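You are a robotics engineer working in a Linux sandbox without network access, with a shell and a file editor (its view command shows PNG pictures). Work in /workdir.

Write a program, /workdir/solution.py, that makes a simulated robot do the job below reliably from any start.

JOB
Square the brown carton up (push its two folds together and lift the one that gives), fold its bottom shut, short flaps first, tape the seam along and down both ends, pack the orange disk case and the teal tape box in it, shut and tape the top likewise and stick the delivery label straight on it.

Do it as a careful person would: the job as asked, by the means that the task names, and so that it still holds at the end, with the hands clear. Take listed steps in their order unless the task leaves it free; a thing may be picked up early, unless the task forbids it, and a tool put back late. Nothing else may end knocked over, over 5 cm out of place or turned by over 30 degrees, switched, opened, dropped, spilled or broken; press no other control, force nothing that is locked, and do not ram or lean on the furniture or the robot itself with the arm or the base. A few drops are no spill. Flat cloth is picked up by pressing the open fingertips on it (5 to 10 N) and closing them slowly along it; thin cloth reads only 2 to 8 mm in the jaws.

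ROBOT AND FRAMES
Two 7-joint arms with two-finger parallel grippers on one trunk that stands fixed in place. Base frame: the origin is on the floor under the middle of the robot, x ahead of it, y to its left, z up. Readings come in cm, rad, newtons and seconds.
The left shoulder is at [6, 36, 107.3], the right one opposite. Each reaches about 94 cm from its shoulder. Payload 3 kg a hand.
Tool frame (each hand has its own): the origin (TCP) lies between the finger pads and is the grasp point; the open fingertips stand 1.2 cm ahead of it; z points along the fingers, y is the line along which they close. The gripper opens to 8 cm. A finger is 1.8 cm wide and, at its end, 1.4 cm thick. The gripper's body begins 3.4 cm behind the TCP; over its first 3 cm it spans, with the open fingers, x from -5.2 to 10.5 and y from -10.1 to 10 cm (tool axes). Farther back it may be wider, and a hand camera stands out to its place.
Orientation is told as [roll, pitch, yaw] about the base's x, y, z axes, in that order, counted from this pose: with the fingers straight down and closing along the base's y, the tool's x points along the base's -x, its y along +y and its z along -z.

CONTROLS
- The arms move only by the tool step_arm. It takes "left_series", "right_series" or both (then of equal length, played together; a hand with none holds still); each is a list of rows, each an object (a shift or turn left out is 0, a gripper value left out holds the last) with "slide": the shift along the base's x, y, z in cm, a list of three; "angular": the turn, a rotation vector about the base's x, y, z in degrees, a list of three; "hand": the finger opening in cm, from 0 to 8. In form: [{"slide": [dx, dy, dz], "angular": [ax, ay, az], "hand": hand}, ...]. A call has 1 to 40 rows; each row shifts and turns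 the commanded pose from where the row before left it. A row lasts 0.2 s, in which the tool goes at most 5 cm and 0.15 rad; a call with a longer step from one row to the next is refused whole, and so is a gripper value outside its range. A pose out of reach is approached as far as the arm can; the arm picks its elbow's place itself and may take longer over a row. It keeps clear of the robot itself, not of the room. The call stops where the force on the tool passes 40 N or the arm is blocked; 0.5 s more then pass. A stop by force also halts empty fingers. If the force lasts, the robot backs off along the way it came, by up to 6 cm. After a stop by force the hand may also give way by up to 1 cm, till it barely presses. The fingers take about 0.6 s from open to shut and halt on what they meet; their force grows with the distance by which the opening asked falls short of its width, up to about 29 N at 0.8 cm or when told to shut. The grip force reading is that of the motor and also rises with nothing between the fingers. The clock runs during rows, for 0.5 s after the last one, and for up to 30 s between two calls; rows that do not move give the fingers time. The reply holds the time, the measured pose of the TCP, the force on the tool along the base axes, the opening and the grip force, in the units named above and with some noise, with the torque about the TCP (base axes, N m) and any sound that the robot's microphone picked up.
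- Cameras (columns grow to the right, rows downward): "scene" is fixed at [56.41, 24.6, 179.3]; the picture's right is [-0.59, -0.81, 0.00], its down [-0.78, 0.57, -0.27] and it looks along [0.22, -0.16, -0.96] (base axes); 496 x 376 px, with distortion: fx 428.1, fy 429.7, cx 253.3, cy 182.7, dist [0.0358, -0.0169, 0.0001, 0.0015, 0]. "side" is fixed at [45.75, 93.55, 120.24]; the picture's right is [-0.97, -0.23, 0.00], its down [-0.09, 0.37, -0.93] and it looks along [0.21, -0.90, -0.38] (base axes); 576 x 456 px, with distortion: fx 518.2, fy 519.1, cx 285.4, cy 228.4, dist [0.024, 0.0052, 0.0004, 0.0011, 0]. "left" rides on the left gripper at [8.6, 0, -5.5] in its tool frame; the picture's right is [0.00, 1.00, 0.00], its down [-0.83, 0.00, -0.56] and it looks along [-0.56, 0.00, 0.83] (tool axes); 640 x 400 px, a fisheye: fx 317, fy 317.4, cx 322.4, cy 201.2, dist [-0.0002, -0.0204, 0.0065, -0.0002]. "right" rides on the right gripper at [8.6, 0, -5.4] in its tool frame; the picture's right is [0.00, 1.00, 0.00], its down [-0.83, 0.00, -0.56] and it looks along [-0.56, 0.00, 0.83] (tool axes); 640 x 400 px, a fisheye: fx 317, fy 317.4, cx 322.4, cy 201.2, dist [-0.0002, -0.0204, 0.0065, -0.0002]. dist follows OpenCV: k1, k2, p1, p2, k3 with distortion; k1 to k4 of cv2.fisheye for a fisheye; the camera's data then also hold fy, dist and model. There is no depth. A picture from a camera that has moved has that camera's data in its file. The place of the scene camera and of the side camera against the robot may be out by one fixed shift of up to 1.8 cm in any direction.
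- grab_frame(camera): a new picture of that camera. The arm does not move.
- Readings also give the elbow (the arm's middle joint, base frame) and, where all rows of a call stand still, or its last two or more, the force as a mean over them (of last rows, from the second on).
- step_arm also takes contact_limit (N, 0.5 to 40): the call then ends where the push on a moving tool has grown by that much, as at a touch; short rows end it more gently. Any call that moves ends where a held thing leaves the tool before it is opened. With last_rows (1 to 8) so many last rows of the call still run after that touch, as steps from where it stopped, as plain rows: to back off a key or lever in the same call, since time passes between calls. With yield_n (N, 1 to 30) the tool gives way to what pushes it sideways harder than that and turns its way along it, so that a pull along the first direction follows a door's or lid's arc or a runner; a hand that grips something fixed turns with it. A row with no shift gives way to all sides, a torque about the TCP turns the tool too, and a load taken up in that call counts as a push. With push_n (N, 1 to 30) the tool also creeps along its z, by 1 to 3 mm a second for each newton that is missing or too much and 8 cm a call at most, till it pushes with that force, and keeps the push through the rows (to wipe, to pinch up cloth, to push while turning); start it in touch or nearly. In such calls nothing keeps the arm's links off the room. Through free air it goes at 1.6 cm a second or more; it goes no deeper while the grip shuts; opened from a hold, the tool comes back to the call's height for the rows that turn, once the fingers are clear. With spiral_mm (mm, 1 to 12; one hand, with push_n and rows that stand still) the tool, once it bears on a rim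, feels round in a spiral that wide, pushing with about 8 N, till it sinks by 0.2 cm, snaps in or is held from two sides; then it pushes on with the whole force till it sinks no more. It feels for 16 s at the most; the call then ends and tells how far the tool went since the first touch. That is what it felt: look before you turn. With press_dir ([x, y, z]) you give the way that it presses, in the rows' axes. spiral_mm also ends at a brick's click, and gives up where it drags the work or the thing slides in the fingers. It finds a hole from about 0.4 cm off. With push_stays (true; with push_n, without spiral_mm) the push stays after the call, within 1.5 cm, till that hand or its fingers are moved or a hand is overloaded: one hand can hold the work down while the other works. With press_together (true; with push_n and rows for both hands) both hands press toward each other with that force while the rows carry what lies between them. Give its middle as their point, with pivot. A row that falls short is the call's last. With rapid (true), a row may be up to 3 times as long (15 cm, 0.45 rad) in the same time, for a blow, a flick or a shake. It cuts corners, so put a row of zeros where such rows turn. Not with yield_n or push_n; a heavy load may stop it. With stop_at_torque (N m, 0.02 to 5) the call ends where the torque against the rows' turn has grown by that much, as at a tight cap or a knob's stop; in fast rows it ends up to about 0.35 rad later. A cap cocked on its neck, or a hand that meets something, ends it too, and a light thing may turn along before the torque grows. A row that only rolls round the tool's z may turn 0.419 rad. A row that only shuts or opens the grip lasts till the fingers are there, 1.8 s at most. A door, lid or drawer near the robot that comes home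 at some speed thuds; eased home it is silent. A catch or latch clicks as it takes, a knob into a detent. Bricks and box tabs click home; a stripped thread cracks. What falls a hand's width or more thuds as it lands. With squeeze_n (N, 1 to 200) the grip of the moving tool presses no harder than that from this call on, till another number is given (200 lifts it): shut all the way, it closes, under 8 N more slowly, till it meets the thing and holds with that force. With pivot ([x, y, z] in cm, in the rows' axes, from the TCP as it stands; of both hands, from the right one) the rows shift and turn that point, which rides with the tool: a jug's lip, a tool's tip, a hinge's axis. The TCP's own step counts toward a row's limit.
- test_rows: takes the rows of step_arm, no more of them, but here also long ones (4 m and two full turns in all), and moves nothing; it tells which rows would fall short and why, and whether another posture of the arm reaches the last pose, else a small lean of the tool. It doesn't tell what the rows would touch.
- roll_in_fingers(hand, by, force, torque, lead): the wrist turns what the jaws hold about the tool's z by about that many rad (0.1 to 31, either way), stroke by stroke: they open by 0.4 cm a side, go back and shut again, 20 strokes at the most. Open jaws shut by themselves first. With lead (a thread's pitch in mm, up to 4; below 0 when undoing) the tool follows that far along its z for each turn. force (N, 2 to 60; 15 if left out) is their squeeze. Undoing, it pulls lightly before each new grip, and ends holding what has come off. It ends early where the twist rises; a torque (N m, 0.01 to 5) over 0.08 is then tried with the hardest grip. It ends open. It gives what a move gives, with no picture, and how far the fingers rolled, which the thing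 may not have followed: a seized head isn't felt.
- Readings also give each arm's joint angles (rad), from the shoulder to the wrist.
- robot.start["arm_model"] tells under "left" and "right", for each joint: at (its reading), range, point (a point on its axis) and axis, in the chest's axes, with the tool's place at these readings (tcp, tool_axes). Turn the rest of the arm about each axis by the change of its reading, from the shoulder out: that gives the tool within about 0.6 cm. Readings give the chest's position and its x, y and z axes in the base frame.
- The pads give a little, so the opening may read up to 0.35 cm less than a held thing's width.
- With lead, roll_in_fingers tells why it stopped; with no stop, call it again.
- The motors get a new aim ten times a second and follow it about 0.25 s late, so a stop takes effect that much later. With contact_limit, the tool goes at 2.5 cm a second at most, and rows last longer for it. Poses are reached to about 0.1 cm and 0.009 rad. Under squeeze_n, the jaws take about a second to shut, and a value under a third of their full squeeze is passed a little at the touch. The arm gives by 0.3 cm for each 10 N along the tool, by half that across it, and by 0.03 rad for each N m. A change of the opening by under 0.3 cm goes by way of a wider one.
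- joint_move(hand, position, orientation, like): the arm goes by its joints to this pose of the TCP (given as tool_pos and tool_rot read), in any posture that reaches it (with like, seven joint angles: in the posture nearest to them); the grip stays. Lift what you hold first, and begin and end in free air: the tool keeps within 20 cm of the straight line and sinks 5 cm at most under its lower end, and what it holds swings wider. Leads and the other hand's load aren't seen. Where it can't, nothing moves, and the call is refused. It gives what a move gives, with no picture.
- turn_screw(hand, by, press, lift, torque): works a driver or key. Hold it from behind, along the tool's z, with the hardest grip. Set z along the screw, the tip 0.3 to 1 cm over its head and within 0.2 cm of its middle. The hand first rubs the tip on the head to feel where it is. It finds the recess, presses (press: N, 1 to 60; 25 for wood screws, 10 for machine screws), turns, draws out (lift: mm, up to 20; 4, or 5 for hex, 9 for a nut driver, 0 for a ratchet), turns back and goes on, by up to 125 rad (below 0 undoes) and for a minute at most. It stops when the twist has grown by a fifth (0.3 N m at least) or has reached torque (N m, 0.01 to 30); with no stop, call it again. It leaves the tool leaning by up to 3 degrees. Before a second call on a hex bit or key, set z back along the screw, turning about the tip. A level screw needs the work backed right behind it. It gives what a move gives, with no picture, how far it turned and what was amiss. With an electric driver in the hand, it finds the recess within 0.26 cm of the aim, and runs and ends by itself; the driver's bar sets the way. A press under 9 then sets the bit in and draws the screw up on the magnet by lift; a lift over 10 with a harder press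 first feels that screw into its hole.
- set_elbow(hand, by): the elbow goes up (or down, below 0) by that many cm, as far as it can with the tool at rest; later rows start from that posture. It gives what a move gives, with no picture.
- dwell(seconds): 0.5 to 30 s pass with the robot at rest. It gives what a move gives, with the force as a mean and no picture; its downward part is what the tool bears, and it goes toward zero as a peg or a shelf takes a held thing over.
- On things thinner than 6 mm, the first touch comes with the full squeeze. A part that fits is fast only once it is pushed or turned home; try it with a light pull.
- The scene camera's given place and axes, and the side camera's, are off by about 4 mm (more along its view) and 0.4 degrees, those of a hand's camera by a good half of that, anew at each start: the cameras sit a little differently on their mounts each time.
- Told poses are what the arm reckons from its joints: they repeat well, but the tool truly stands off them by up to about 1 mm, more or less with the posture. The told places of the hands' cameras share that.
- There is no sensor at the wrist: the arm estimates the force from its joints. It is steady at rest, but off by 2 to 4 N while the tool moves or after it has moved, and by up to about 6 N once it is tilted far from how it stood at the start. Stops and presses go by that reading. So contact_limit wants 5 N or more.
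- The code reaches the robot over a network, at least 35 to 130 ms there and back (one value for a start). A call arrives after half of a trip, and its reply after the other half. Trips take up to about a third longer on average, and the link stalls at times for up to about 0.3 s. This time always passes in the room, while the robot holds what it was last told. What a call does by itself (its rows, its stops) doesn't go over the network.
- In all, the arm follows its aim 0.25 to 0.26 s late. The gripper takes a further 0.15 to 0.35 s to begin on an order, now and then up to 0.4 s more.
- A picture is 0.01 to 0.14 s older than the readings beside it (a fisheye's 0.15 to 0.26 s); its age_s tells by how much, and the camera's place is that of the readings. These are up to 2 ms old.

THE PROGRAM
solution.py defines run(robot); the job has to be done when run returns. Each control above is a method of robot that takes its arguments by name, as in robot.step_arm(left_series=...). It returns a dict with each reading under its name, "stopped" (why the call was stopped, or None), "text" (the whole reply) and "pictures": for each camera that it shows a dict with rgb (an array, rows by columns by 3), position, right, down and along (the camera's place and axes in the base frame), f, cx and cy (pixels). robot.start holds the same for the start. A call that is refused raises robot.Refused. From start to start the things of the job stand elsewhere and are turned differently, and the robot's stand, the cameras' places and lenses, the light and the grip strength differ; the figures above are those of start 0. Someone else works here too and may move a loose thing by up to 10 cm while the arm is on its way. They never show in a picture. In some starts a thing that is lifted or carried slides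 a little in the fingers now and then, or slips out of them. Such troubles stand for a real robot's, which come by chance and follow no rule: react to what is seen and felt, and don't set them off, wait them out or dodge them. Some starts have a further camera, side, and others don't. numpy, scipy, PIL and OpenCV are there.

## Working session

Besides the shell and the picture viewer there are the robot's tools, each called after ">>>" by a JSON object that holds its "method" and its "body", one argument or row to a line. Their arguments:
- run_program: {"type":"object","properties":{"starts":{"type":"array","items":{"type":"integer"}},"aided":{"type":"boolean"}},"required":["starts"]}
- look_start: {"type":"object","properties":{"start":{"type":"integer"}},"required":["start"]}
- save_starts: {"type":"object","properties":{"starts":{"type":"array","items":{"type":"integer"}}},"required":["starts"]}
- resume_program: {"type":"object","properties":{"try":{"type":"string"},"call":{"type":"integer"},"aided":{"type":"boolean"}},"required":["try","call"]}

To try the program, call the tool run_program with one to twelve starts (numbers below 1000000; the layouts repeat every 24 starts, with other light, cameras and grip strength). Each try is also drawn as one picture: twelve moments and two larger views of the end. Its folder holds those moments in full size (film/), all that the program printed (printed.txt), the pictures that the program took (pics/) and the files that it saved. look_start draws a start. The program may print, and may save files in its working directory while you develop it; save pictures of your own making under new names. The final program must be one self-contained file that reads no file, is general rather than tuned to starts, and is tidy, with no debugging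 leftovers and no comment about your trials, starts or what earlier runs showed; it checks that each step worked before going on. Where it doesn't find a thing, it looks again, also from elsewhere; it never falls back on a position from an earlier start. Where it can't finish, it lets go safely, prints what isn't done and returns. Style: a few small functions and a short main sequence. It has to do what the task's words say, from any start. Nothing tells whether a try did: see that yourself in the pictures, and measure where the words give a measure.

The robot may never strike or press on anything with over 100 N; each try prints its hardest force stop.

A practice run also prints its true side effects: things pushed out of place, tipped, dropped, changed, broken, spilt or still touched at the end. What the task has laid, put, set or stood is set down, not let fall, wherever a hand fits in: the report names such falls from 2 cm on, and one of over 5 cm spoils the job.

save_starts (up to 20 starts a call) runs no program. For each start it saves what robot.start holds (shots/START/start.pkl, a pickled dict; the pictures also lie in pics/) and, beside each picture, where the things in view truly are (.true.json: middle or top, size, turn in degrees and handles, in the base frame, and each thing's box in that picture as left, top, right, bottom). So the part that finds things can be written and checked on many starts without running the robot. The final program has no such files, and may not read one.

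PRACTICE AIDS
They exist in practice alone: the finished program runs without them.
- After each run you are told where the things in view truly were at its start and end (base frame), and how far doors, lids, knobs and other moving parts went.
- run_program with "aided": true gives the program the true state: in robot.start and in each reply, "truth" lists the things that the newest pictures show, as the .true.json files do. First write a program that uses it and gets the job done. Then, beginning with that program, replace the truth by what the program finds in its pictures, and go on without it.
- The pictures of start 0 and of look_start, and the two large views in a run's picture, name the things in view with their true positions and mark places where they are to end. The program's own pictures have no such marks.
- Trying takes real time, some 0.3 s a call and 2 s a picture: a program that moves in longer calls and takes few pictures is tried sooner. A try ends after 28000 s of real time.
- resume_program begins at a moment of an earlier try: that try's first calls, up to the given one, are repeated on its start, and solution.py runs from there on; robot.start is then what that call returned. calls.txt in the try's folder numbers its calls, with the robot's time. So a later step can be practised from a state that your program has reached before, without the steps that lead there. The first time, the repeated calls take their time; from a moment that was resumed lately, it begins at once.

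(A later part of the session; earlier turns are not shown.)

```bash
cd /workdir && ls && wc -l src/* && cat ex/dg.py && cat src/d_main.py
```

```text
build.sh
dev
ex
pics
runs
shots
solution.py
src
start0
tmp
vis
  181 src/a_base.py
  322 src/b_see.py
  332 src/c_steps.py
  227 src/d_main.py
  103 src/z_dev.py
 1165 total
# drop the gun on purpose at given shares of the approach, and recover
_find=find
def find(arms,*g):
    t,p=_find(arms,*g)
    if t.name!='carton': print('  ',f'#{CALLS[0]}',KEY[id(t)],fmt(p),flush=True)
    return t,p
def snap(arms,name): cv2.imwrite(f'{name}.png',arms.robot.grab_frame(camera='scene')['pictures']['scene']['rgb'][...,::-1])
def drop_run(arms,box,top,share):
    gun=rot(Y,90)@rot(X,90); end=box.pose(vec(7,-19,top-2)-gun@vec(17.65,-3.5,-.2),gun@hand())
    way=list(blend(RIGHT,arms.aim[RIGHT],end,25)); k=int(share*25)
    way=[(p,a,6 if i>=k else None) for i,(p,a,_) in enumerate(way[:k+4])]
    arms.homes.pop(RIGHT); arms.move(RIGHT,*way,step=4,turn=8); raise Failed('dropped')
def run(robot):
    arms=Arms(robot); scene=Scene(BOX,BOX,[],HOME,STATE,BOX,{GUN:HOME},{})
    shut = BOTTOM_SHUT if STATE is BOTTOM_AJAR else TOP_SHUT
    try:
        if FIRST: put_gun_away(arms,scene)
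        for i,share in enumerate(SHARES):
            reached(arms,scene,STATE); print('trial',i,share,'box',fmt(scene.box),flush=True); bring_to(arms,scene,scene.work)
            globals()['run_tape']=lambda a,b,t: drop_run(a,b,t,share)
            attempt(arms,tape_seam,scene.box,shut.height,lay_gun_flat(arms,scene),HOME); snap(arms,f'drop{i}')
            put_gun_away(arms,scene)
    except Failed as f: print('FAILED',f); snap(arms,'failed')


# ---------------------------------------------------------------- checking and trying again

TRIES = 3


@dataclass
class Scene:
    work: Place  # where the carton is folded, taped and packed
    flat_spot: Place  # where it is squared up
    item_spots: list  # where the items wait
    gun_home: Place
    state: Thing  # the carton as it was last seen
    box: Place
    places: dict  # where the other things were last seen
    poses: dict  # and how they lay


def attempt(arms, action, *arguments):
    """Tell whether the action went through; if it did not, back off."""
    try:
        action(arms, *arguments)
        return True
    except Failed as failure:
        print(f"{action.__name__}: {failure}")
        back_off(arms)
        return False


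def locate(arms, scene, thing):
    """Tell where a thing is, and note how it lies."""
    guesses = [(pose, scene.places[thing]) for pose in (thing, *thing.fallen)]
    scene.poses[thing], scene.places[thing] = find(arms, *guesses)
    return scene.places[thing]


def reached(arms, scene, state, goal=None):
    """Look at the carton; tell whether it is now in that state, and at the goal if there is one."""
    scene.state, scene.box = find(arms, (state, goal or scene.box), (scene.state, scene.box))
    return scene.state is state and (goal is None or scene.box.near(goal, 2, 5))


def change(arms, scene, state, goal, action, *arguments):
    """Act on the carton until it is seen in that state, and at the goal if there is one."""
    for _ in range(TRIES):
        attempt(arms, action, scene.box, *arguments)
        if reached(arms, scene, state, goal):
            return
        if scene.state is state:
            return bring_to(arms, scene, goal)
    raise Failed(f"{action.__name__} did not work")


def bring_to(arms, scene, goal):
    """Move the carton, as it is, to the goal."""
    for _ in range(TRIES + 1):
        if scene.box.near(goal, 2, 5):
            return
        if scene.state is BOTTOM_HALF:
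            attempt(arms, turn_box, scene.box, goal)
        else:
            half, roll, height = (10.85, 90, 11.2) if scene.state is TUBE else (7.85, 180, 6)
            attempt(arms, carry, scene.box, goal, half, (roll, roll), (height, height))
        reached(arms, scene, scene.state, goal)
    raise Failed("the carton would not go to its place")


def lay_out(arms, scene, thing, goal):
    """Lay an item or the flat carton flat at the goal, and tell just where it lies."""
    for _ in range(2 * TRIES + 1):
        place, lying = locate(arms, scene, thing), scene.poses[thing]
        place.yaw = goal.yaw + 30 + wrap(place.yaw - goal.yaw - 30, 180)
        if lying.height == thing.height and place.near(goal, 1.5, 4 if thing is FLAT else 10):
            return place
        if scene.state is SPREAD and place.y < scene.box.y + 26:
            scene.places[thing] = Place(place.x, scene.box.y + 29, place.yaw)
            attempt(arms, slide, lying, place, scene.places[thing], -90)
        elif lying.height > thing.height:
            scene.places[thing], place.yaw = goal, wrap(place.yaw + 20, 180) - 20
            attempt(arms, roll_over, LEFT, lying, place, Place(goal.x, goal.y))
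        elif attempt(arms, slide, lying, place, goal):
            scene.places[thing] = goal
    raise Failed(f"the {thing.name} would not go to its place")


def put_aside(arms, scene, *items):
    """Slide the items to the waiting spots in an order in which their ways do not cross."""
    places = {item: locate(arms, scene, item) for item in items}
    order = sorted(items, key=lambda item: places[item].x / 2 - places[item].y)
    for item, spot in zip(order, scene.item_spots[-len(items):]):
        lay_out(arms, scene, item, spot)


def lay_gun_flat(arms, scene):
    """Tell where the gun lies. If it has fallen, first get it clear of the carton and onto its proper side."""
    spot = Place(scene.work.x + 9, scene.work.y - 34)
    for _ in range(2 * TRIES + 1):
        gun, lying = locate(arms, scene, GUN), scene.poses[GUN]
        if max(gun.y, gun.shifted(lying.grasp.point).y) > scene.box.y - 21:
            attempt(arms, drag_gun, gun, scene.box, spot)
        elif lying is not GUN:
            attempt(arms, roll_over, RIGHT, lying, gun, spot)
        else:
            return gun
        scene.places[GUN] = spot
    raise Failed("the tape gun would not lie flat")


def put_gun_away(arms, scene):
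    """Leave the gun where it was found, also if it has slipped out of the fingers."""
    for _ in range(2 * TRIES):
        if RIGHT in arms.homes:
            attempt(arms, put_back, RIGHT)
        scene.places[GUN] = Place(*arms.aim[RIGHT][0][:2], scene.gun_home.yaw).shifted(-GUN.grasp.point)
        if lay_gun_flat(arms, scene).near(scene.gun_home, 3, 15):
            return
        attempt(arms, take_gun, scene.places[GUN], scene.gun_home)
    raise Failed("the tape gun is not back in its place")


# ---------------------------------------------------------------- the job

def survey(arms):
    """Find the things, and choose spots that are within reach and clear of the gun and the label feeder."""
    pictures = overview(arms)
    edge = table_edge(pictures[0])
    places = {thing: search(pictures, thing)[2] for thing in (FLAT, GUN, LABEL, CASE, TAPE_BOX)}
    _, places[GUN] = find(arms, (GUN, places[GUN]))
    handle = places[GUN].shifted(GUN.grasp.point)
    x = max(edge + 10, min(places[LABEL].x - 19, 65))
    work = Place(x, max(handle.y + 30.5, 1.4 * (x - 70)), 3 * min(65 - x, 0))
    flat_spot = Place(x, max(handle.y + 35.5, work.y - 7.3))
    item_spots = [Place(edge + 8, flat_spot.y + aside, 90) for aside in (48.5, 38)]
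    return Scene(work, flat_spot, item_spots, places[GUN], FLAT, places[FLAT], places, {})


def square(arms, scene):
    put_aside(arms, scene, CASE, TAPE_BOX)
    spot = scene.flat_spot
    for _ in range(TRIES):
        attempt(arms, square_up, lay_out(arms, scene, FLAT, spot))
        scene.state, scene.box = find(arms, (TUBE, Place(spot.x, spot.y + 7.3)), (FLAT, spot))
        if scene.state is TUBE:
            return
    raise Failed("the carton fell flat again")


def fold_bottom(arms, scene):
    work = scene.work
    landing = Place(work.x + 3.3, work.y)
    change(arms, scene, STOOD, Place(work.x, work.y, -90), carry, landing, 10.85, (90, 180), (11.2, 12.4))
    change(arms, scene, BOTTOM_HALF, None, fold_short_flaps, 16.85, False)
    bring_to(arms, scene, work)
    change(arms, scene, BOTTOM_AJAR, None, fold_long_flaps, 17.2, False)


def tape(arms, scene):
    ajar, shut = scene.state, BOTTOM_SHUT if scene.state is BOTTOM_AJAR else TOP_SHUT
    for _ in range(TRIES + 1):
        bring_to(arms, scene, scene.work)
        taped = attempt(arms, tape_seam, scene.box, shut.height, lay_gun_flat(arms, scene), scene.gun_home)
        put_gun_away(arms, scene)
        if not reached(arms, scene, shut):
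            change(arms, scene, ajar, None, fold_long_flaps, shut.height - 0.2, shut is TOP_SHUT)
        elif taped and all(tape_runs_down(arms, scene.box, shut.height, side) for side in NAMES):
            return
    raise Failed("the seam is not taped from end to end")


def pack_item(arms, scene, floor, item, *others):
    for _ in range(2 * TRIES):
        put_aside(arms, scene, item, *others)
        attempt(arms, put_in, scene.poses[item], scene.places[item], scene.box, floor)
        reached(arms, scene, SPREAD)
        if lies_inside(arms, item, scene.box):
            return
    raise Failed(f"the {item.name} is not in the carton")


def pack(arms, scene):
    change(arms, scene, OPEN, scene.work, carry, scene.work, 7.85, (0, 180), (11.6, 5.95))
    change(arms, scene, SPREAD, None, spread_flaps)
    pack_item(arms, scene, 0, CASE, TAPE_BOX)
    pack_item(arms, scene, CASE.height, TAPE_BOX)


def fold_top(arms, scene):
    change(arms, scene, TOP_HALF, None, fold_short_flaps, 9.45, True)
    change(arms, scene, TOP_AJAR, None, fold_long_flaps, 9.8, True)


def label(arms, scene):
    for _ in range(TRIES):
        wrist = locate(arms, scene, LABEL).point(-18 * X)
        side, clearance = (LEFT, 12) if wrist[1] > 0 else (RIGHT, 19)
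        if scene.box.y > wrist[1] - clearance:
            reached(arms, scene, TOP_SHUT)
            bring_to(arms, scene, Place(scene.work.x, min(wrist[1] - clearance, scene.box.y - 2) - 1.5))
            locate(arms, scene, LABEL)
        make_room(arms, -side, scene.box)
        if attempt(arms, peel_label, side, scene.places[LABEL]):
            attempt(arms, stick_label, side, scene.box)
        reached(arms, scene, TOP_SHUT)
        score, _, place = match(look(arms, TOP_SHUT, scene.box), STUCK_LABEL, scene.box, (6, 6, 45))
        if score > STUCK_LABEL.least:
            if abs(place.yaw - scene.box.yaw) > 8:
                raise Failed("the label sits askew")
            return
    raise Failed("the label is not on the carton")


STEPS = {"square the carton up": square, "fold the bottom shut": fold_bottom, "tape the bottom": tape,
         "pack the case and the tape box": pack, "fold the top shut": fold_top, "tape the top": tape,
         "stick the label on": label}


def run(robot):
    arms, to_do = Arms(robot), list(STEPS)
    try:
        scene = survey(arms)
        for words, step in STEPS.items():
            step(arms, scene)
            to_do.remove(words)
    except (Failed, robot.Refused) as failure:
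        print(f"Stopped: {failure}. Not done: {', '.join(to_do)}.")
        back_off(arms)
```

```bash
cd /workdir && cat src/a_base.py src/b_see.py
```

```text
"""Make up, tape, pack and label a carton with two arms.

Lengths are in cm and angles in degrees. A side is +1 (left) or -1 (right).
"""
from contextlib import suppress
from dataclasses import dataclass

import cv2
import numpy as np
from scipy.ndimage import maximum_filter
from scipy.spatial.transform import Rotation

LEFT, RIGHT = 1, -1
NAMES = {LEFT: "left", RIGHT: "right"}
X, Y, Z = np.eye(3)
TABLE = 75.0
DOWN = np.diag([-1.0, 1.0, -1.0])

# Points of the shut fingertips in the tool frame: the middle and the two edges.
TIP, TIP_CAMERA_SIDE, TIP_FAR_SIDE = np.array([[0, 0, 1.2], [0.9, 0, 1.2], [-0.9, 0, 1.2]])


class Failed(Exception):
    """A step did not do what it should."""


# ---------------------------------------------------------------- geometry

def vec(*values):
    return np.array(values, float)


def sin(angle):
    return np.sin(np.radians(angle))


def cos(angle):
    return np.cos(np.radians(angle))


def rot(axis, angle):
    return Rotation.from_rotvec(axis * np.radians(angle)).as_matrix()


def wrap(angle, period):
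    return (angle + period / 2) % period - period / 2


def hand(twist=0, left=0, ahead=0):
    """Fingers down, twisted about the vertical, then swung to point to the left and ahead."""
    return rot(Y, -ahead) @ rot(X, left) @ rot(Z, twist) @ DOWN


@dataclass
class Place:
    """A spot on the table with a turn about the vertical."""
    x: float
    y: float
    yaw: float = 0.0

    def point(self, offset):
        return vec(self.x, self.y, TABLE) + rot(Z, self.yaw) @ offset

    def pose(self, offset, axes, opening=None, tip=np.zeros(3)):
        """The waypoint that puts the tool's point `tip` at `offset`, all told in this place's frame."""
        return self.point(offset - axes @ tip), rot(Z, self.yaw) @ axes, opening

    def shifted(self, offset):
        return Place(*self.point(offset)[:2], self.yaw)

    def near(self, other, shift, turn):
        return np.hypot(self.x - other.x, self.y - other.y) < shift and abs(self.yaw - other.yaw) < turn

    def toward(self, other, share):
        return Place(*((1 - share) * a + share * b for a, b in zip(vars(self).values(), vars(other).values())))


def swing_twist(side, axes):
    """An orientation as three angles (rad) that can be blended without winding the wrist past its stop."""
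    normal = np.cross(-Z, axes[:, 2])
    swing = normal * np.arctan2(np.linalg.norm(normal), -axes[2, 2]) / max(np.linalg.norm(normal), 1e-12)
    rest = Rotation.from_rotvec(-swing).as_matrix() @ axes @ DOWN
    middle = np.radians(-40 * side)
    return vec(*swing[:2], wrap(np.arctan2(rest[1, 0], rest[0, 0]) - middle, 2 * np.pi) + middle)


def blend(side, start, end, count):
    """`count` even steps from one waypoint to the next."""
    a, b = swing_twist(side, start[1]), swing_twist(side, end[1])
    for share in np.arange(1, count + 1) / count:
        angles = a + (b - a) * share
        turn = Rotation.from_rotvec(angles * [1, 1, 0]) * Rotation.from_rotvec(angles * Z)
        yield start[0] + (end[0] - start[0]) * share, turn.as_matrix() @ DOWN, end[2]


def row(start, end):
    turn = Rotation.from_matrix(end[1] @ start[1].T).as_rotvec(degrees=True)
    grip = {} if end[2] is None else {"hand": float(end[2])}
    return {"slide": (end[0] - start[0]).tolist(), "angular": turn.tolist(), **grip}


# ---------------------------------------------------------------- motion

class Arms:
    """Moves the hands through waypoints: (position, axes, opening or None)."""

    def __init__(self, robot):
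        self.robot, self.readings, self.heard = robot, robot.start, ""
        self.aim = {side: self.measured(side) for side in NAMES}
        self.homes = {}  # for each hand that holds something, the pose in which it can let go

    def read(self, side, name):
        return np.array(self.readings[f"{NAMES[side]}_{name}"], float)

    def measured(self, side):
        axes = Rotation.from_euler("xyz", self.read(side, "tool_rot")).as_matrix() @ DOWN
        return self.read(side, "tool_pos"), axes, None

    def call(self, name, **arguments):
        reply = getattr(self.robot, name)(**arguments)
        self.readings = {**self.readings, **reply}
        self.heard += f" {reply.get('heard') or ''}"
        return reply

    def shifted(self, side, shift, opening=None):
        return self.aim[side][0] + shift, self.aim[side][1], opening

    def follow(self, ways, step=4.0, turn=7.0, **options):
        """Play {side: waypoints} in rows of at most `step` and `turn`; tell whether a touch ended it."""
        paths = {side: [self.aim[side]] for side in ways}
        for ends in zip(*ways.values()):
            count = 1
            for side, end in zip(ways, ends):
                probe = [paths[side][-1], *blend(side, paths[side][-1], end, 6)]
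                for piece in map(row, probe, probe[1:]):
                    size = max(np.linalg.norm(piece["slide"]) / step, np.linalg.norm(piece["angular"]) / turn)
                    count = max(count, int(np.ceil(6 * size - 1e-3)))
            for side, end in zip(ways, ends):
                paths[side] += blend(side, paths[side][-1], end, count)
        for first in range(0, len(paths[side]) - 1, 40):
            parts = {side: path[first:first + 41] for side, path in paths.items()}
            series = {f"{NAMES[side]}_series": list(map(row, part, part[1:])) for side, part in parts.items()}
            stopped = self.call("step_arm", **series, **options)["stopped"]
            astray = any(np.linalg.norm(self.measured(side)[0] - part[-1][0]) > 2 for side, part in parts.items())
            self.aim.update({side: part[-1] for side, part in parts.items()})
            if stopped or astray:
                self.aim = {side: self.measured(side) for side in NAMES}
            if stopped and "contact_limit" in options:
                return True
            if stopped or astray:
                raise Failed(stopped or "a hand fell short of its pose")
        return False

    def move(self, side, *waypoints, **options):
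        return self.follow({side: waypoints}, **options)

    def both(self, pose, *steps, **options):
        """Move both hands through pose(side, *step)."""
        return self.follow({side: [pose(side, *step) for step in steps] for side in NAMES}, **options)

    def settle(self, *sides):
        """Let hands that touch nothing come to rest, and reckon on from where they are."""
        self.call("dwell", seconds=0.5)
        self.aim.update({side: self.measured(side) for side in sides})

    def grip(self, side, force):
        """Shut the fingers, and tell the width of what they hold."""
        self.move(side, self.shifted(side, 0, 0), squeeze_n=force)
        return self.read(side, "opening")

    def release(self, side, opening):
        self.homes.pop(side, None)
        self.move(side, self.shifted(side, 0, opening))

    def holds(self, side):
        return side in self.homes and self.read(side, "opening") > 0.15


def make_room(arms, side, place):
    """Take one hand aside so that the other can work at the place."""
    arms.move(side, Place(52, side * max(30, side * place.y + 32)).pose(Z * 34, hand()))


# ---------------------------------------------------------------- what things look like

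# How the logarithms of red, green and blue change across an edge, going into a thing.
PLAIN, BRIGHT, CARD, ORANGE = vec((0, 0, 0), (1, 1, 1), (-8, -4, 12), (8, -8, 0))
TEAL, RED, AMBER = vec((-4, 2, 2), (3, -6, 3), (3, 1, -4))


def face(corners, outline, ridge=None, spacing=1.5):
    """Probes along the edges of a face (corners anticlockwise), or along a thin line (two corners).

    An edge has the contrast `ridge` where the next face is in view too, and `outline` where it is not.
    """
    corners, solid = vec(*corners), len(corners) > 2
    normal = np.cross(corners[1] - corners[0], corners[2] - corners[1]) if solid else Z
    probes = []
    for a, b in zip(corners, np.roll(corners, -1, 0)):
        count = int(np.ceil(np.linalg.norm(b - a) / spacing))
        probes += [(a + (b - a) * (k + 0.5) / count, b - a, normal, outline, outline if ridge is None else ridge,
                    [solid] * 3) for k in range(count)]
    return probes


def rectangle(x, y, z):
    """Corners of a level rectangle; x and y are each a range or a half width."""
    (x0, x1), (y0, y1) = (span if np.ndim(span) else (-span, span) for span in (x, y))
    return [(x0, y0, z), (x1, y0, z), (x1, y1, z), (x0, y1, z)]


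def block(x, y, bottom, top, outline, lid=None, spacing=1.5):
    """Probes of a block. `lid` gives the two contrasts of its top face where they are not those of its walls."""
    low, high = rectangle(x, y, bottom), rectangle(x, y, top)
    walls = (face([low[k - 1], low[k], high[k], high[k - 1]], outline, PLAIN, spacing) for k in range(4))
    return sum(walls, face(high, *(lid or (outline, PLAIN)), spacing))


def flat_carton():
    probes = face([(-12.3, -18, 1.1), (12.3, -18, 1.1), (12.3, 3, 1.1), (12.1, 17.9, 0.55), (-12.1, 17.9, 0.55),
                   (-12.3, 3, 1.1)], CARD)
    for end in (1, -1):
        probes += face([(5 * end, 2.7, 1.05), (12 * end, 2.7, 1.05)], -3 * BRIGHT, spacing=1)
        probes += face([(4.8 * end, 2, 1.1), (4.8 * end, -17, 1.1)], -6 * BRIGHT, spacing=3)
        probes += face([(4.4 * end, 4, 1), (4.4 * end, 17, 0.6)], -6 * BRIGHT, spacing=3)
    return probes


def carton_faces(top, short, long, skew):
    """The walls and upper flaps of a standing carton that is `top` high when shut, the flaps folded by these angles."""
    faces = [rectangle(10.6, 2.4, top)] if long == 90 else []
    for turn in (0, 90, 180, 270):
        away, half, hinge, angle = (10.8, 7.75, top - 0.6, short) if turn % 180 else (7.8, 10.6, top - 0.2, long)
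        profile = [(away, 0), *[(away, hinge)] * (angle != 0), (away - 7.6 * sin(angle), hinge + 7.6 * cos(angle))]
        faces += [vec((-half, *a), (half, *a), (half, *b), (-half, *b)) @ rot(Z, turn)
                  for a, b in zip(profile, profile[1:])]
    return vec(*faces) @ vec(X, Y + X * sin(skew), Z)


@dataclass
class Grasp:
    point: np.ndarray
    width: float
    force: float
    tilt: float = 0  # what makes a fallen thing drop onto its next side


@dataclass(eq=False)
class Thing:
    """A thing is seen where its probes score at least `least`."""
    name: str
    height: float
    least: float
    probes: list
    turn: float = 45  # how far either way its yaw is searched
    faces: np.ndarray = None  # may hide parts of it
    fallen: tuple = ()  # the other ways in which it can come to rest
    tint: tuple = None  # weighs the logarithms of its colour against those of card to more than 1
    grasp: Grasp = None


def carton(top, short, long, skew=0, lying=False):
    faces = carton_faces(top, short, long, skew)
    if lying:
        faces = (faces - 12.4 * Z) @ vec(Y, Z, X) + 7.85 * Z
    return Thing("carton", top, 0.38, sum((face(corners, PLAIN) for corners in faces), []), faces=faces)


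def boxed_item(name, size, colour, tint, top_face, sticker, sticker_colour):
    """A small coloured box with a sticker on top. It may fall onto that, onto a side or onto an end."""
    def lying(x, y, z, top=colour):
        probes = block(x / 2, y / 2, 0, z, colour, (top, BRIGHT))
        return Thing(name, z, 0.37, probes, 90, grasp=Grasp(Z * (z - 0.6), min(x, y), 25, -45))

    width, length, height = size
    item = lying(*size, top_face)
    item.probes += face(rectangle(*sticker, height), sticker_colour, spacing=1)
    item.fallen, item.tint = (lying(*size), lying(length, height, width), lying(width, height, length)), tint
    return item


def tape_gun(roll, slope, height, grip_at, tilt=0, fallen=()):
    """The gun about the middle of its tape roll, turned about the handle and sloped."""
    hub = vec(8.3, 2.6, 0)
    probes = block((-10.6, 2.3), 1.1, -1.5, 1.5, RED) + face(rectangle((-10.6, 2.3), 1.1, -1.5)[::-1], RED, PLAIN)
    for up in (1, -1):  # a plate hides half of the underside
        for radius, *contrasts in ((3.8, RED), (5, AMBER, PLAIN)):
            rim = [hub + (radius * cos(a), radius * sin(a) * up, 2.55 * up) for a in range(0, 360, 20)]
            probes += [probe for probe in face(rim, *contrasts, spacing=2) if up > 0 or probe[0][1] > 4]
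    axes = rot(Y, -slope) @ rot(X, roll)
    origin = vec(*-axes[:2] @ hub, height)
    probes = [(origin + axes @ point, axes @ along, axes @ normal, *rest) for point, along, normal, *rest in probes]
    grasp = Grasp(origin + axes @ X * grip_at + 0.2 * Z, 3.4 if roll % 180 else 2.2, 200, tilt)
    return Thing("tape gun", height, 0.3, probes, 180, fallen=fallen, grasp=grasp)


def finger_pads():
    """The dark pads of the open fingers in the tool frame: their edges at the tip and against the bright metal."""
    outline = (3.97, -1.47), (4.98, -0.5), (4.98, 0.95), (3.97, 0.95)
    pads = (face([(0.83, side * y, z) for y, z in outline[::side]], -BRIGHT, spacing=0.25) for side in NAMES)
    return [probe for pad in pads for probe in pad if abs(probe[0][1]) > 4]


FLAT = Thing("carton", 1.1, 0.17, flat_carton(), 60)
TUBE, STOOD = carton(17.4, 0, 0, lying=True), carton(17.4, 0, 0)
BOTTOM_HALF, BOTTOM_AJAR, BOTTOM_SHUT = (carton(17.4, 97, long, 2.6) for long in (0, 49, 90))
OPEN, SPREAD = carton(10, 0, 0, -2.6), carton(10, -23, -49, -2.6)
TOP_HALF, TOP_AJAR, TOP_SHUT = (carton(10, 97, long, -2.6) for long in (-49, 46, 90))
CASE = boxed_item("orange disk case", (5.5, 10.5, 3.4), ORANGE, (5, -5, 0), PLAIN, (2.35, 2.6), (-3, 0, 3))
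TAPE_BOX = boxed_item("teal tape box", (5.6, 8, 2.4), TEAL, (-1.8, 1.8, 0), TEAL, (2.4, 2), (4, 0, 0))
LABEL = Thing("delivery label", 7.5, 0.25, block((-3.3, 8.3), 6, 0, 7.4, (-3, -3, 3), spacing=3)
              + face(rectangle(5.7, 3.8, 7.5), BRIGHT, spacing=1), 60)
GUN_ROLL_UP, GUN_ROLL_DOWN = tape_gun(90, 7.5, 2.5, -2.7, -50), tape_gun(270, 19, 4.5, -2.7, 50)
GUN_ON_BACK, GUN_ON_NOSE = tape_gun(180, 0, 2.9, -2.7, 75), tape_gun(270, -48, 13, -8, 50)
GUN = tape_gun(0, 0, 2.9, 1, fallen=(GUN_ROLL_UP, GUN_ROLL_DOWN, GUN_ON_BACK, GUN_ON_NOSE))
STUCK_LABEL = Thing("label on the carton", 10, 0.25, face(rectangle(5.7, 3.8, 10), BRIGHT, spacing=1))
FINGER_PADS = Thing("finger pads", 0, 0.4, finger_pads())


# ---------------------------------------------------------------- seeing

def lattice(*axes):
    return np.stack(np.meshgrid(*axes, indexing="ij"), -1)


def dot(a, b):
    return np.einsum("...k,...k->...", a, b)


class Picture:
    """A hand camera's picture. The open fingers in it tell how the camera sits on its mount."""

    def __init__(self, arms, side):
        self.data = arms.call("grab_frame", camera=NAMES[side])["pictures"][NAMES[side]]
        self.position = vec(*self.data["position"])
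        self.axes = vec(self.data["right"], self.data["down"], self.data["along"])
        self.logs = cv2.GaussianBlur(np.log(self.data["rgb"].astype("f") + 20), (0, 0), 0.7)
        tcp, axes, _ = arms.measured(side)
        seen = tcp
        for step, reach in ((0.15, 0.2), (0.04, 0.1), (0.015, 0.06)):
            origins = seen + step * lattice(*[range(-6, 7)] * 3).reshape(-1, 3)
            scores = agreement([self], FINGER_PADS, origins, axes, reach)
            seen = origins[np.argmax(scores)]
        if scores.max() > FINGER_PADS.least:
            self.position += tcp - seen

    def colours(self, rays):
        """The logarithms of the colours seen along rays that are told in the camera's axes."""
        x, y, z = np.moveaxis(rays, -1, 0)
        radius = np.hypot(x, y) + 1e-6
        angle = np.arctan2(radius, z)
        scale = angle * np.polyval(np.float32([*self.data["dist"][::-1], 1]), angle * angle) / radius
        column, line = self.data["cx"] + self.data["f"] * x * scale, self.data["cy"] + self.data["fy"] * y * scale
        return cv2.remap(self.logs, column.astype("f"), line.astype("f"), cv2.INTER_LINEAR, None, cv2.BORDER_REPLICATE)

    def colours_at(self, place, offsets):
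        return self.colours((place.point(0 * Z) + offsets @ rot(Z, place.yaw).T - self.position) @ self.axes.T)


def hidden(points, faces, eye):
    """Which of the points lie behind one of the faces."""
    spans = np.broadcast_arrays(faces[:, 1] - faces[:, 0], faces[:, 3] - faces[:, 0], (eye - points)[:, None])
    u, v, depth = np.moveaxis(dot(np.linalg.inv(np.stack(spans, -1)), (eye - faces[:, 0])[:, None]), -1, 0)
    return ((abs(u - 0.5) < 0.5) & (abs(v - 0.5) < 0.5) & (depth < 0.992)).any(1)


def agreement(pictures, thing, origins, axes, reach):
    """How well (up to 1) the pictures show the thing's edges, to within `reach`, for each origin."""
    total = count = 0
    for picture in pictures:
        probes = np.float32(thing.probes)[::2 if reach >= 1 else 1]
        if thing.faces is not None:
            probes = probes[~hidden(probes[:, 0], thing.faces, (picture.position - origins.mean(0)) @ axes)]
        point, along, normal, outline, ridge, solid = np.moveaxis(probes, 1, 0)
        turn = (picture.axes @ axes).T.astype("f")
        rays = ((origins - picture.position) @ picture.axes.T).astype("f")[:, None] + point @ turn
        across = np.cross(along @ turn, rays)
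        across *= reach / np.sqrt(dot(across, across))[..., None]
        step = picture.colours(rays + across * solid) - picture.colours(rays - across)
        if thing.faces is not None:
            value, count = 6 * np.sqrt(dot(step, step)), count + len(probes)
        else:
            on_outline = dot(rays, np.cross(normal, along) @ turn) < 0
            contrast = np.where(on_outline[..., None], outline, ridge) * (dot(rays, normal @ turn) < 0)[..., None]
            value, count = dot(step, contrast), count + contrast.any(2).sum(1)
        total += (value / (1 + abs(value))).sum(1)
    return total / count


def best_places(pictures, thing, middle, spans, steps, reach):
    """The best few (score, place) on a grid of x, y and yaw."""
    xs, ys, yaws = (value + step * np.arange(-round(span / step), round(span / step) + 1)
                    for value, span, step in zip(vars(middle).values(), spans, steps))
    origins = lattice(xs, ys, TABLE).reshape(-1, 3)
    scores = vec(*[agreement(pictures, thing, origins, rot(Z, yaw), reach) for yaw in yaws])
    scores = scores.reshape(len(yaws), len(xs), len(ys))
    peaks = sorted(np.argwhere(scores == maximum_filter(scores, 3)), key=lambda peak: -scores[tuple(peak)])
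    return [(scores[k, i, j], Place(xs[i], ys[j], yaws[k])) for k, i, j in peaks[:5]]


def match(pictures, thing, guess, spans):
    """The (score, thing, place) that fits the pictures best within `spans` of x, y and yaw from the guess."""
    unit, found = vec(1, 1, 60 / max(np.hypot(*probe[0][:2]) for probe in thing.probes)), []
    for _, place in best_places(pictures, thing, guess, spans, 1.2 * unit, 1):
        for step, count, reach in ((0.4, 4, 0.5), (0.17, 2, 0.3), (0.06, 2, 0.25)):
            score, place = best_places(pictures, thing, place, count * step * unit, step * unit, reach)[0]
        found.append((score, thing, place))
    return best(found)


def best(matches):
    return max(matches, key=lambda result: result[0])


def table_edge(picture):
    """The x at which the dark floor gives way to the bright table."""
    xs = np.arange(44, 64, 0.2)
    red = np.median(picture.colours_at(Place(0, 0), lattice(xs, np.arange(40), 0)[:, :, 0])[..., 0], 1)
    return xs[2 + np.argmax(red[4:] - red[:-4])]


def take_pictures(arms, spot, *views):
    """Look at a spot with one hand or both; a view is (side, twist, height)."""
    ways = {}
    for side, twist, height in views:
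        pose = Place(spot.x, spot.y, twist).pose(vec(3 - 0.6 * height, 0, height), hand(0, 0, 8), 8)
        ways[side] = [arms.shifted(side, Z * np.clip(pose[0][2] - arms.aim[side][0][2], 0, 8)), pose]
    with suppress(Failed):
        arms.follow(ways)
    arms.settle(*ways)
    return [Picture(arms, side) for side in ways]


def look(arms, thing, spot, turn=0):
    """Close pictures of a spot. With `turn`, those of the smaller things are taken from farther out."""
    if thing.name == "carton":
        return take_pictures(arms, spot, (LEFT, -54, 34), (RIGHT, 54, 34))
    make_room(arms, LEFT if thing is GUN else RIGHT, spot)
    if thing is GUN:
        return sum((take_pictures(arms, spot.shifted(-4 * X), (RIGHT, twist + turn, 25)) for twist in (50, 0)), [])
    return take_pictures(arms, spot, (LEFT, -20 - turn, 28) if thing is LABEL else (LEFT, -turn, 22))


def last_look(arms, side, thing, place):
    """Make sure from close by that nobody has moved the thing since it was found."""
    arms.settle(side)
    score, _, seen = match([Picture(arms, side)], thing, place, (12, 12, 0))
    if score < thing.least / 2 or not seen.near(place, 1.5, 10):
        raise Failed(f"the {thing.name} has moved")


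def tape_runs_down(arms, box, top, side):
    """Whether tape shows down the near end (to the left hand) or the far end (to the right hand)."""
    def pose(height):
        if side == LEFT:
            return box.pose(vec(-15, 0, top + height), hand(), 8)
        return box.pose(vec(12, -4, top + height), hand(150, 0, 20), 8)

    make_room(arms, -side, box)
    arms.move(side, pose(14), pose(5))
    arms.settle(side)
    picture = Picture(arms, side)
    arms.move(side, pose(14))
    wall = lattice(-10.85 * side, np.arange(-6, 6.1, 0.5), top - np.arange(1, 3.3, 0.2))[0]
    hue = dot(picture.colours_at(box, wall), vec(1, 0, -1))
    return min(abs(np.median(hue[9:16], 0) - np.median(hue[[0, 1, 2, -3, -2, -1]], 0))) > 0.1


def lies_inside(arms, item, box):
    """Whether the item's colour shows in the open carton."""
    make_room(arms, RIGHT, box)
    picture, = take_pictures(arms, Place(box.x + 7, box.y), (LEFT, 0, 24))
    floor = lattice(np.arange(-9, 9, 0.25), np.arange(-6, 6, 0.25), 3)[:, :, 0]
    hue = dot(picture.colours_at(box, floor), item.tint)
    return np.percentile(hue, 98) - np.median(hue) > 1


def overview(arms, ahead=0, aside=0):
    """Pictures of the whole table from both hands."""
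    arms.follow({side: [Place(46 + ahead, 27 * side - 4 + aside).pose(Z * 38, hand(0, 0, 8), 8)] for side in NAMES})
    arms.settle(*NAMES)
    return [Picture(arms, side) for side in NAMES]


def search(pictures, thing):
    return match(pictures, thing, Place(75, -2), (25, 64, thing.turn))


def find(arms, *guesses):
    """Tell which of the (thing, place) guesses is true, and just where. If none is, search the table anew."""
    turn = 0
    for shift in ((0, 0), (20, -12), (20, 12), (0, -12), (0, 12)):
        pictures = look(arms, *guesses[0], turn)
        matches = [match(pictures, thing, place, (12, 12, thing.turn)) for thing, place in guesses]
        score, thing, place = matches[0] if matches[0][0] > best(matches)[0] - 0.04 else best(matches)
        if score < thing.least:
            pictures, turn = overview(arms, *shift), 50 - turn
            score, thing, place = best(matches + [search(pictures, other) for other, _ in guesses])
        elif place.near(guesses[0][1], 6, 360):
            return thing, place
        if score > 0.6 * thing.least:
            guesses = [(other, place) for other, _ in guesses]
    raise Failed(f"the {thing.name} is not to be seen")
```

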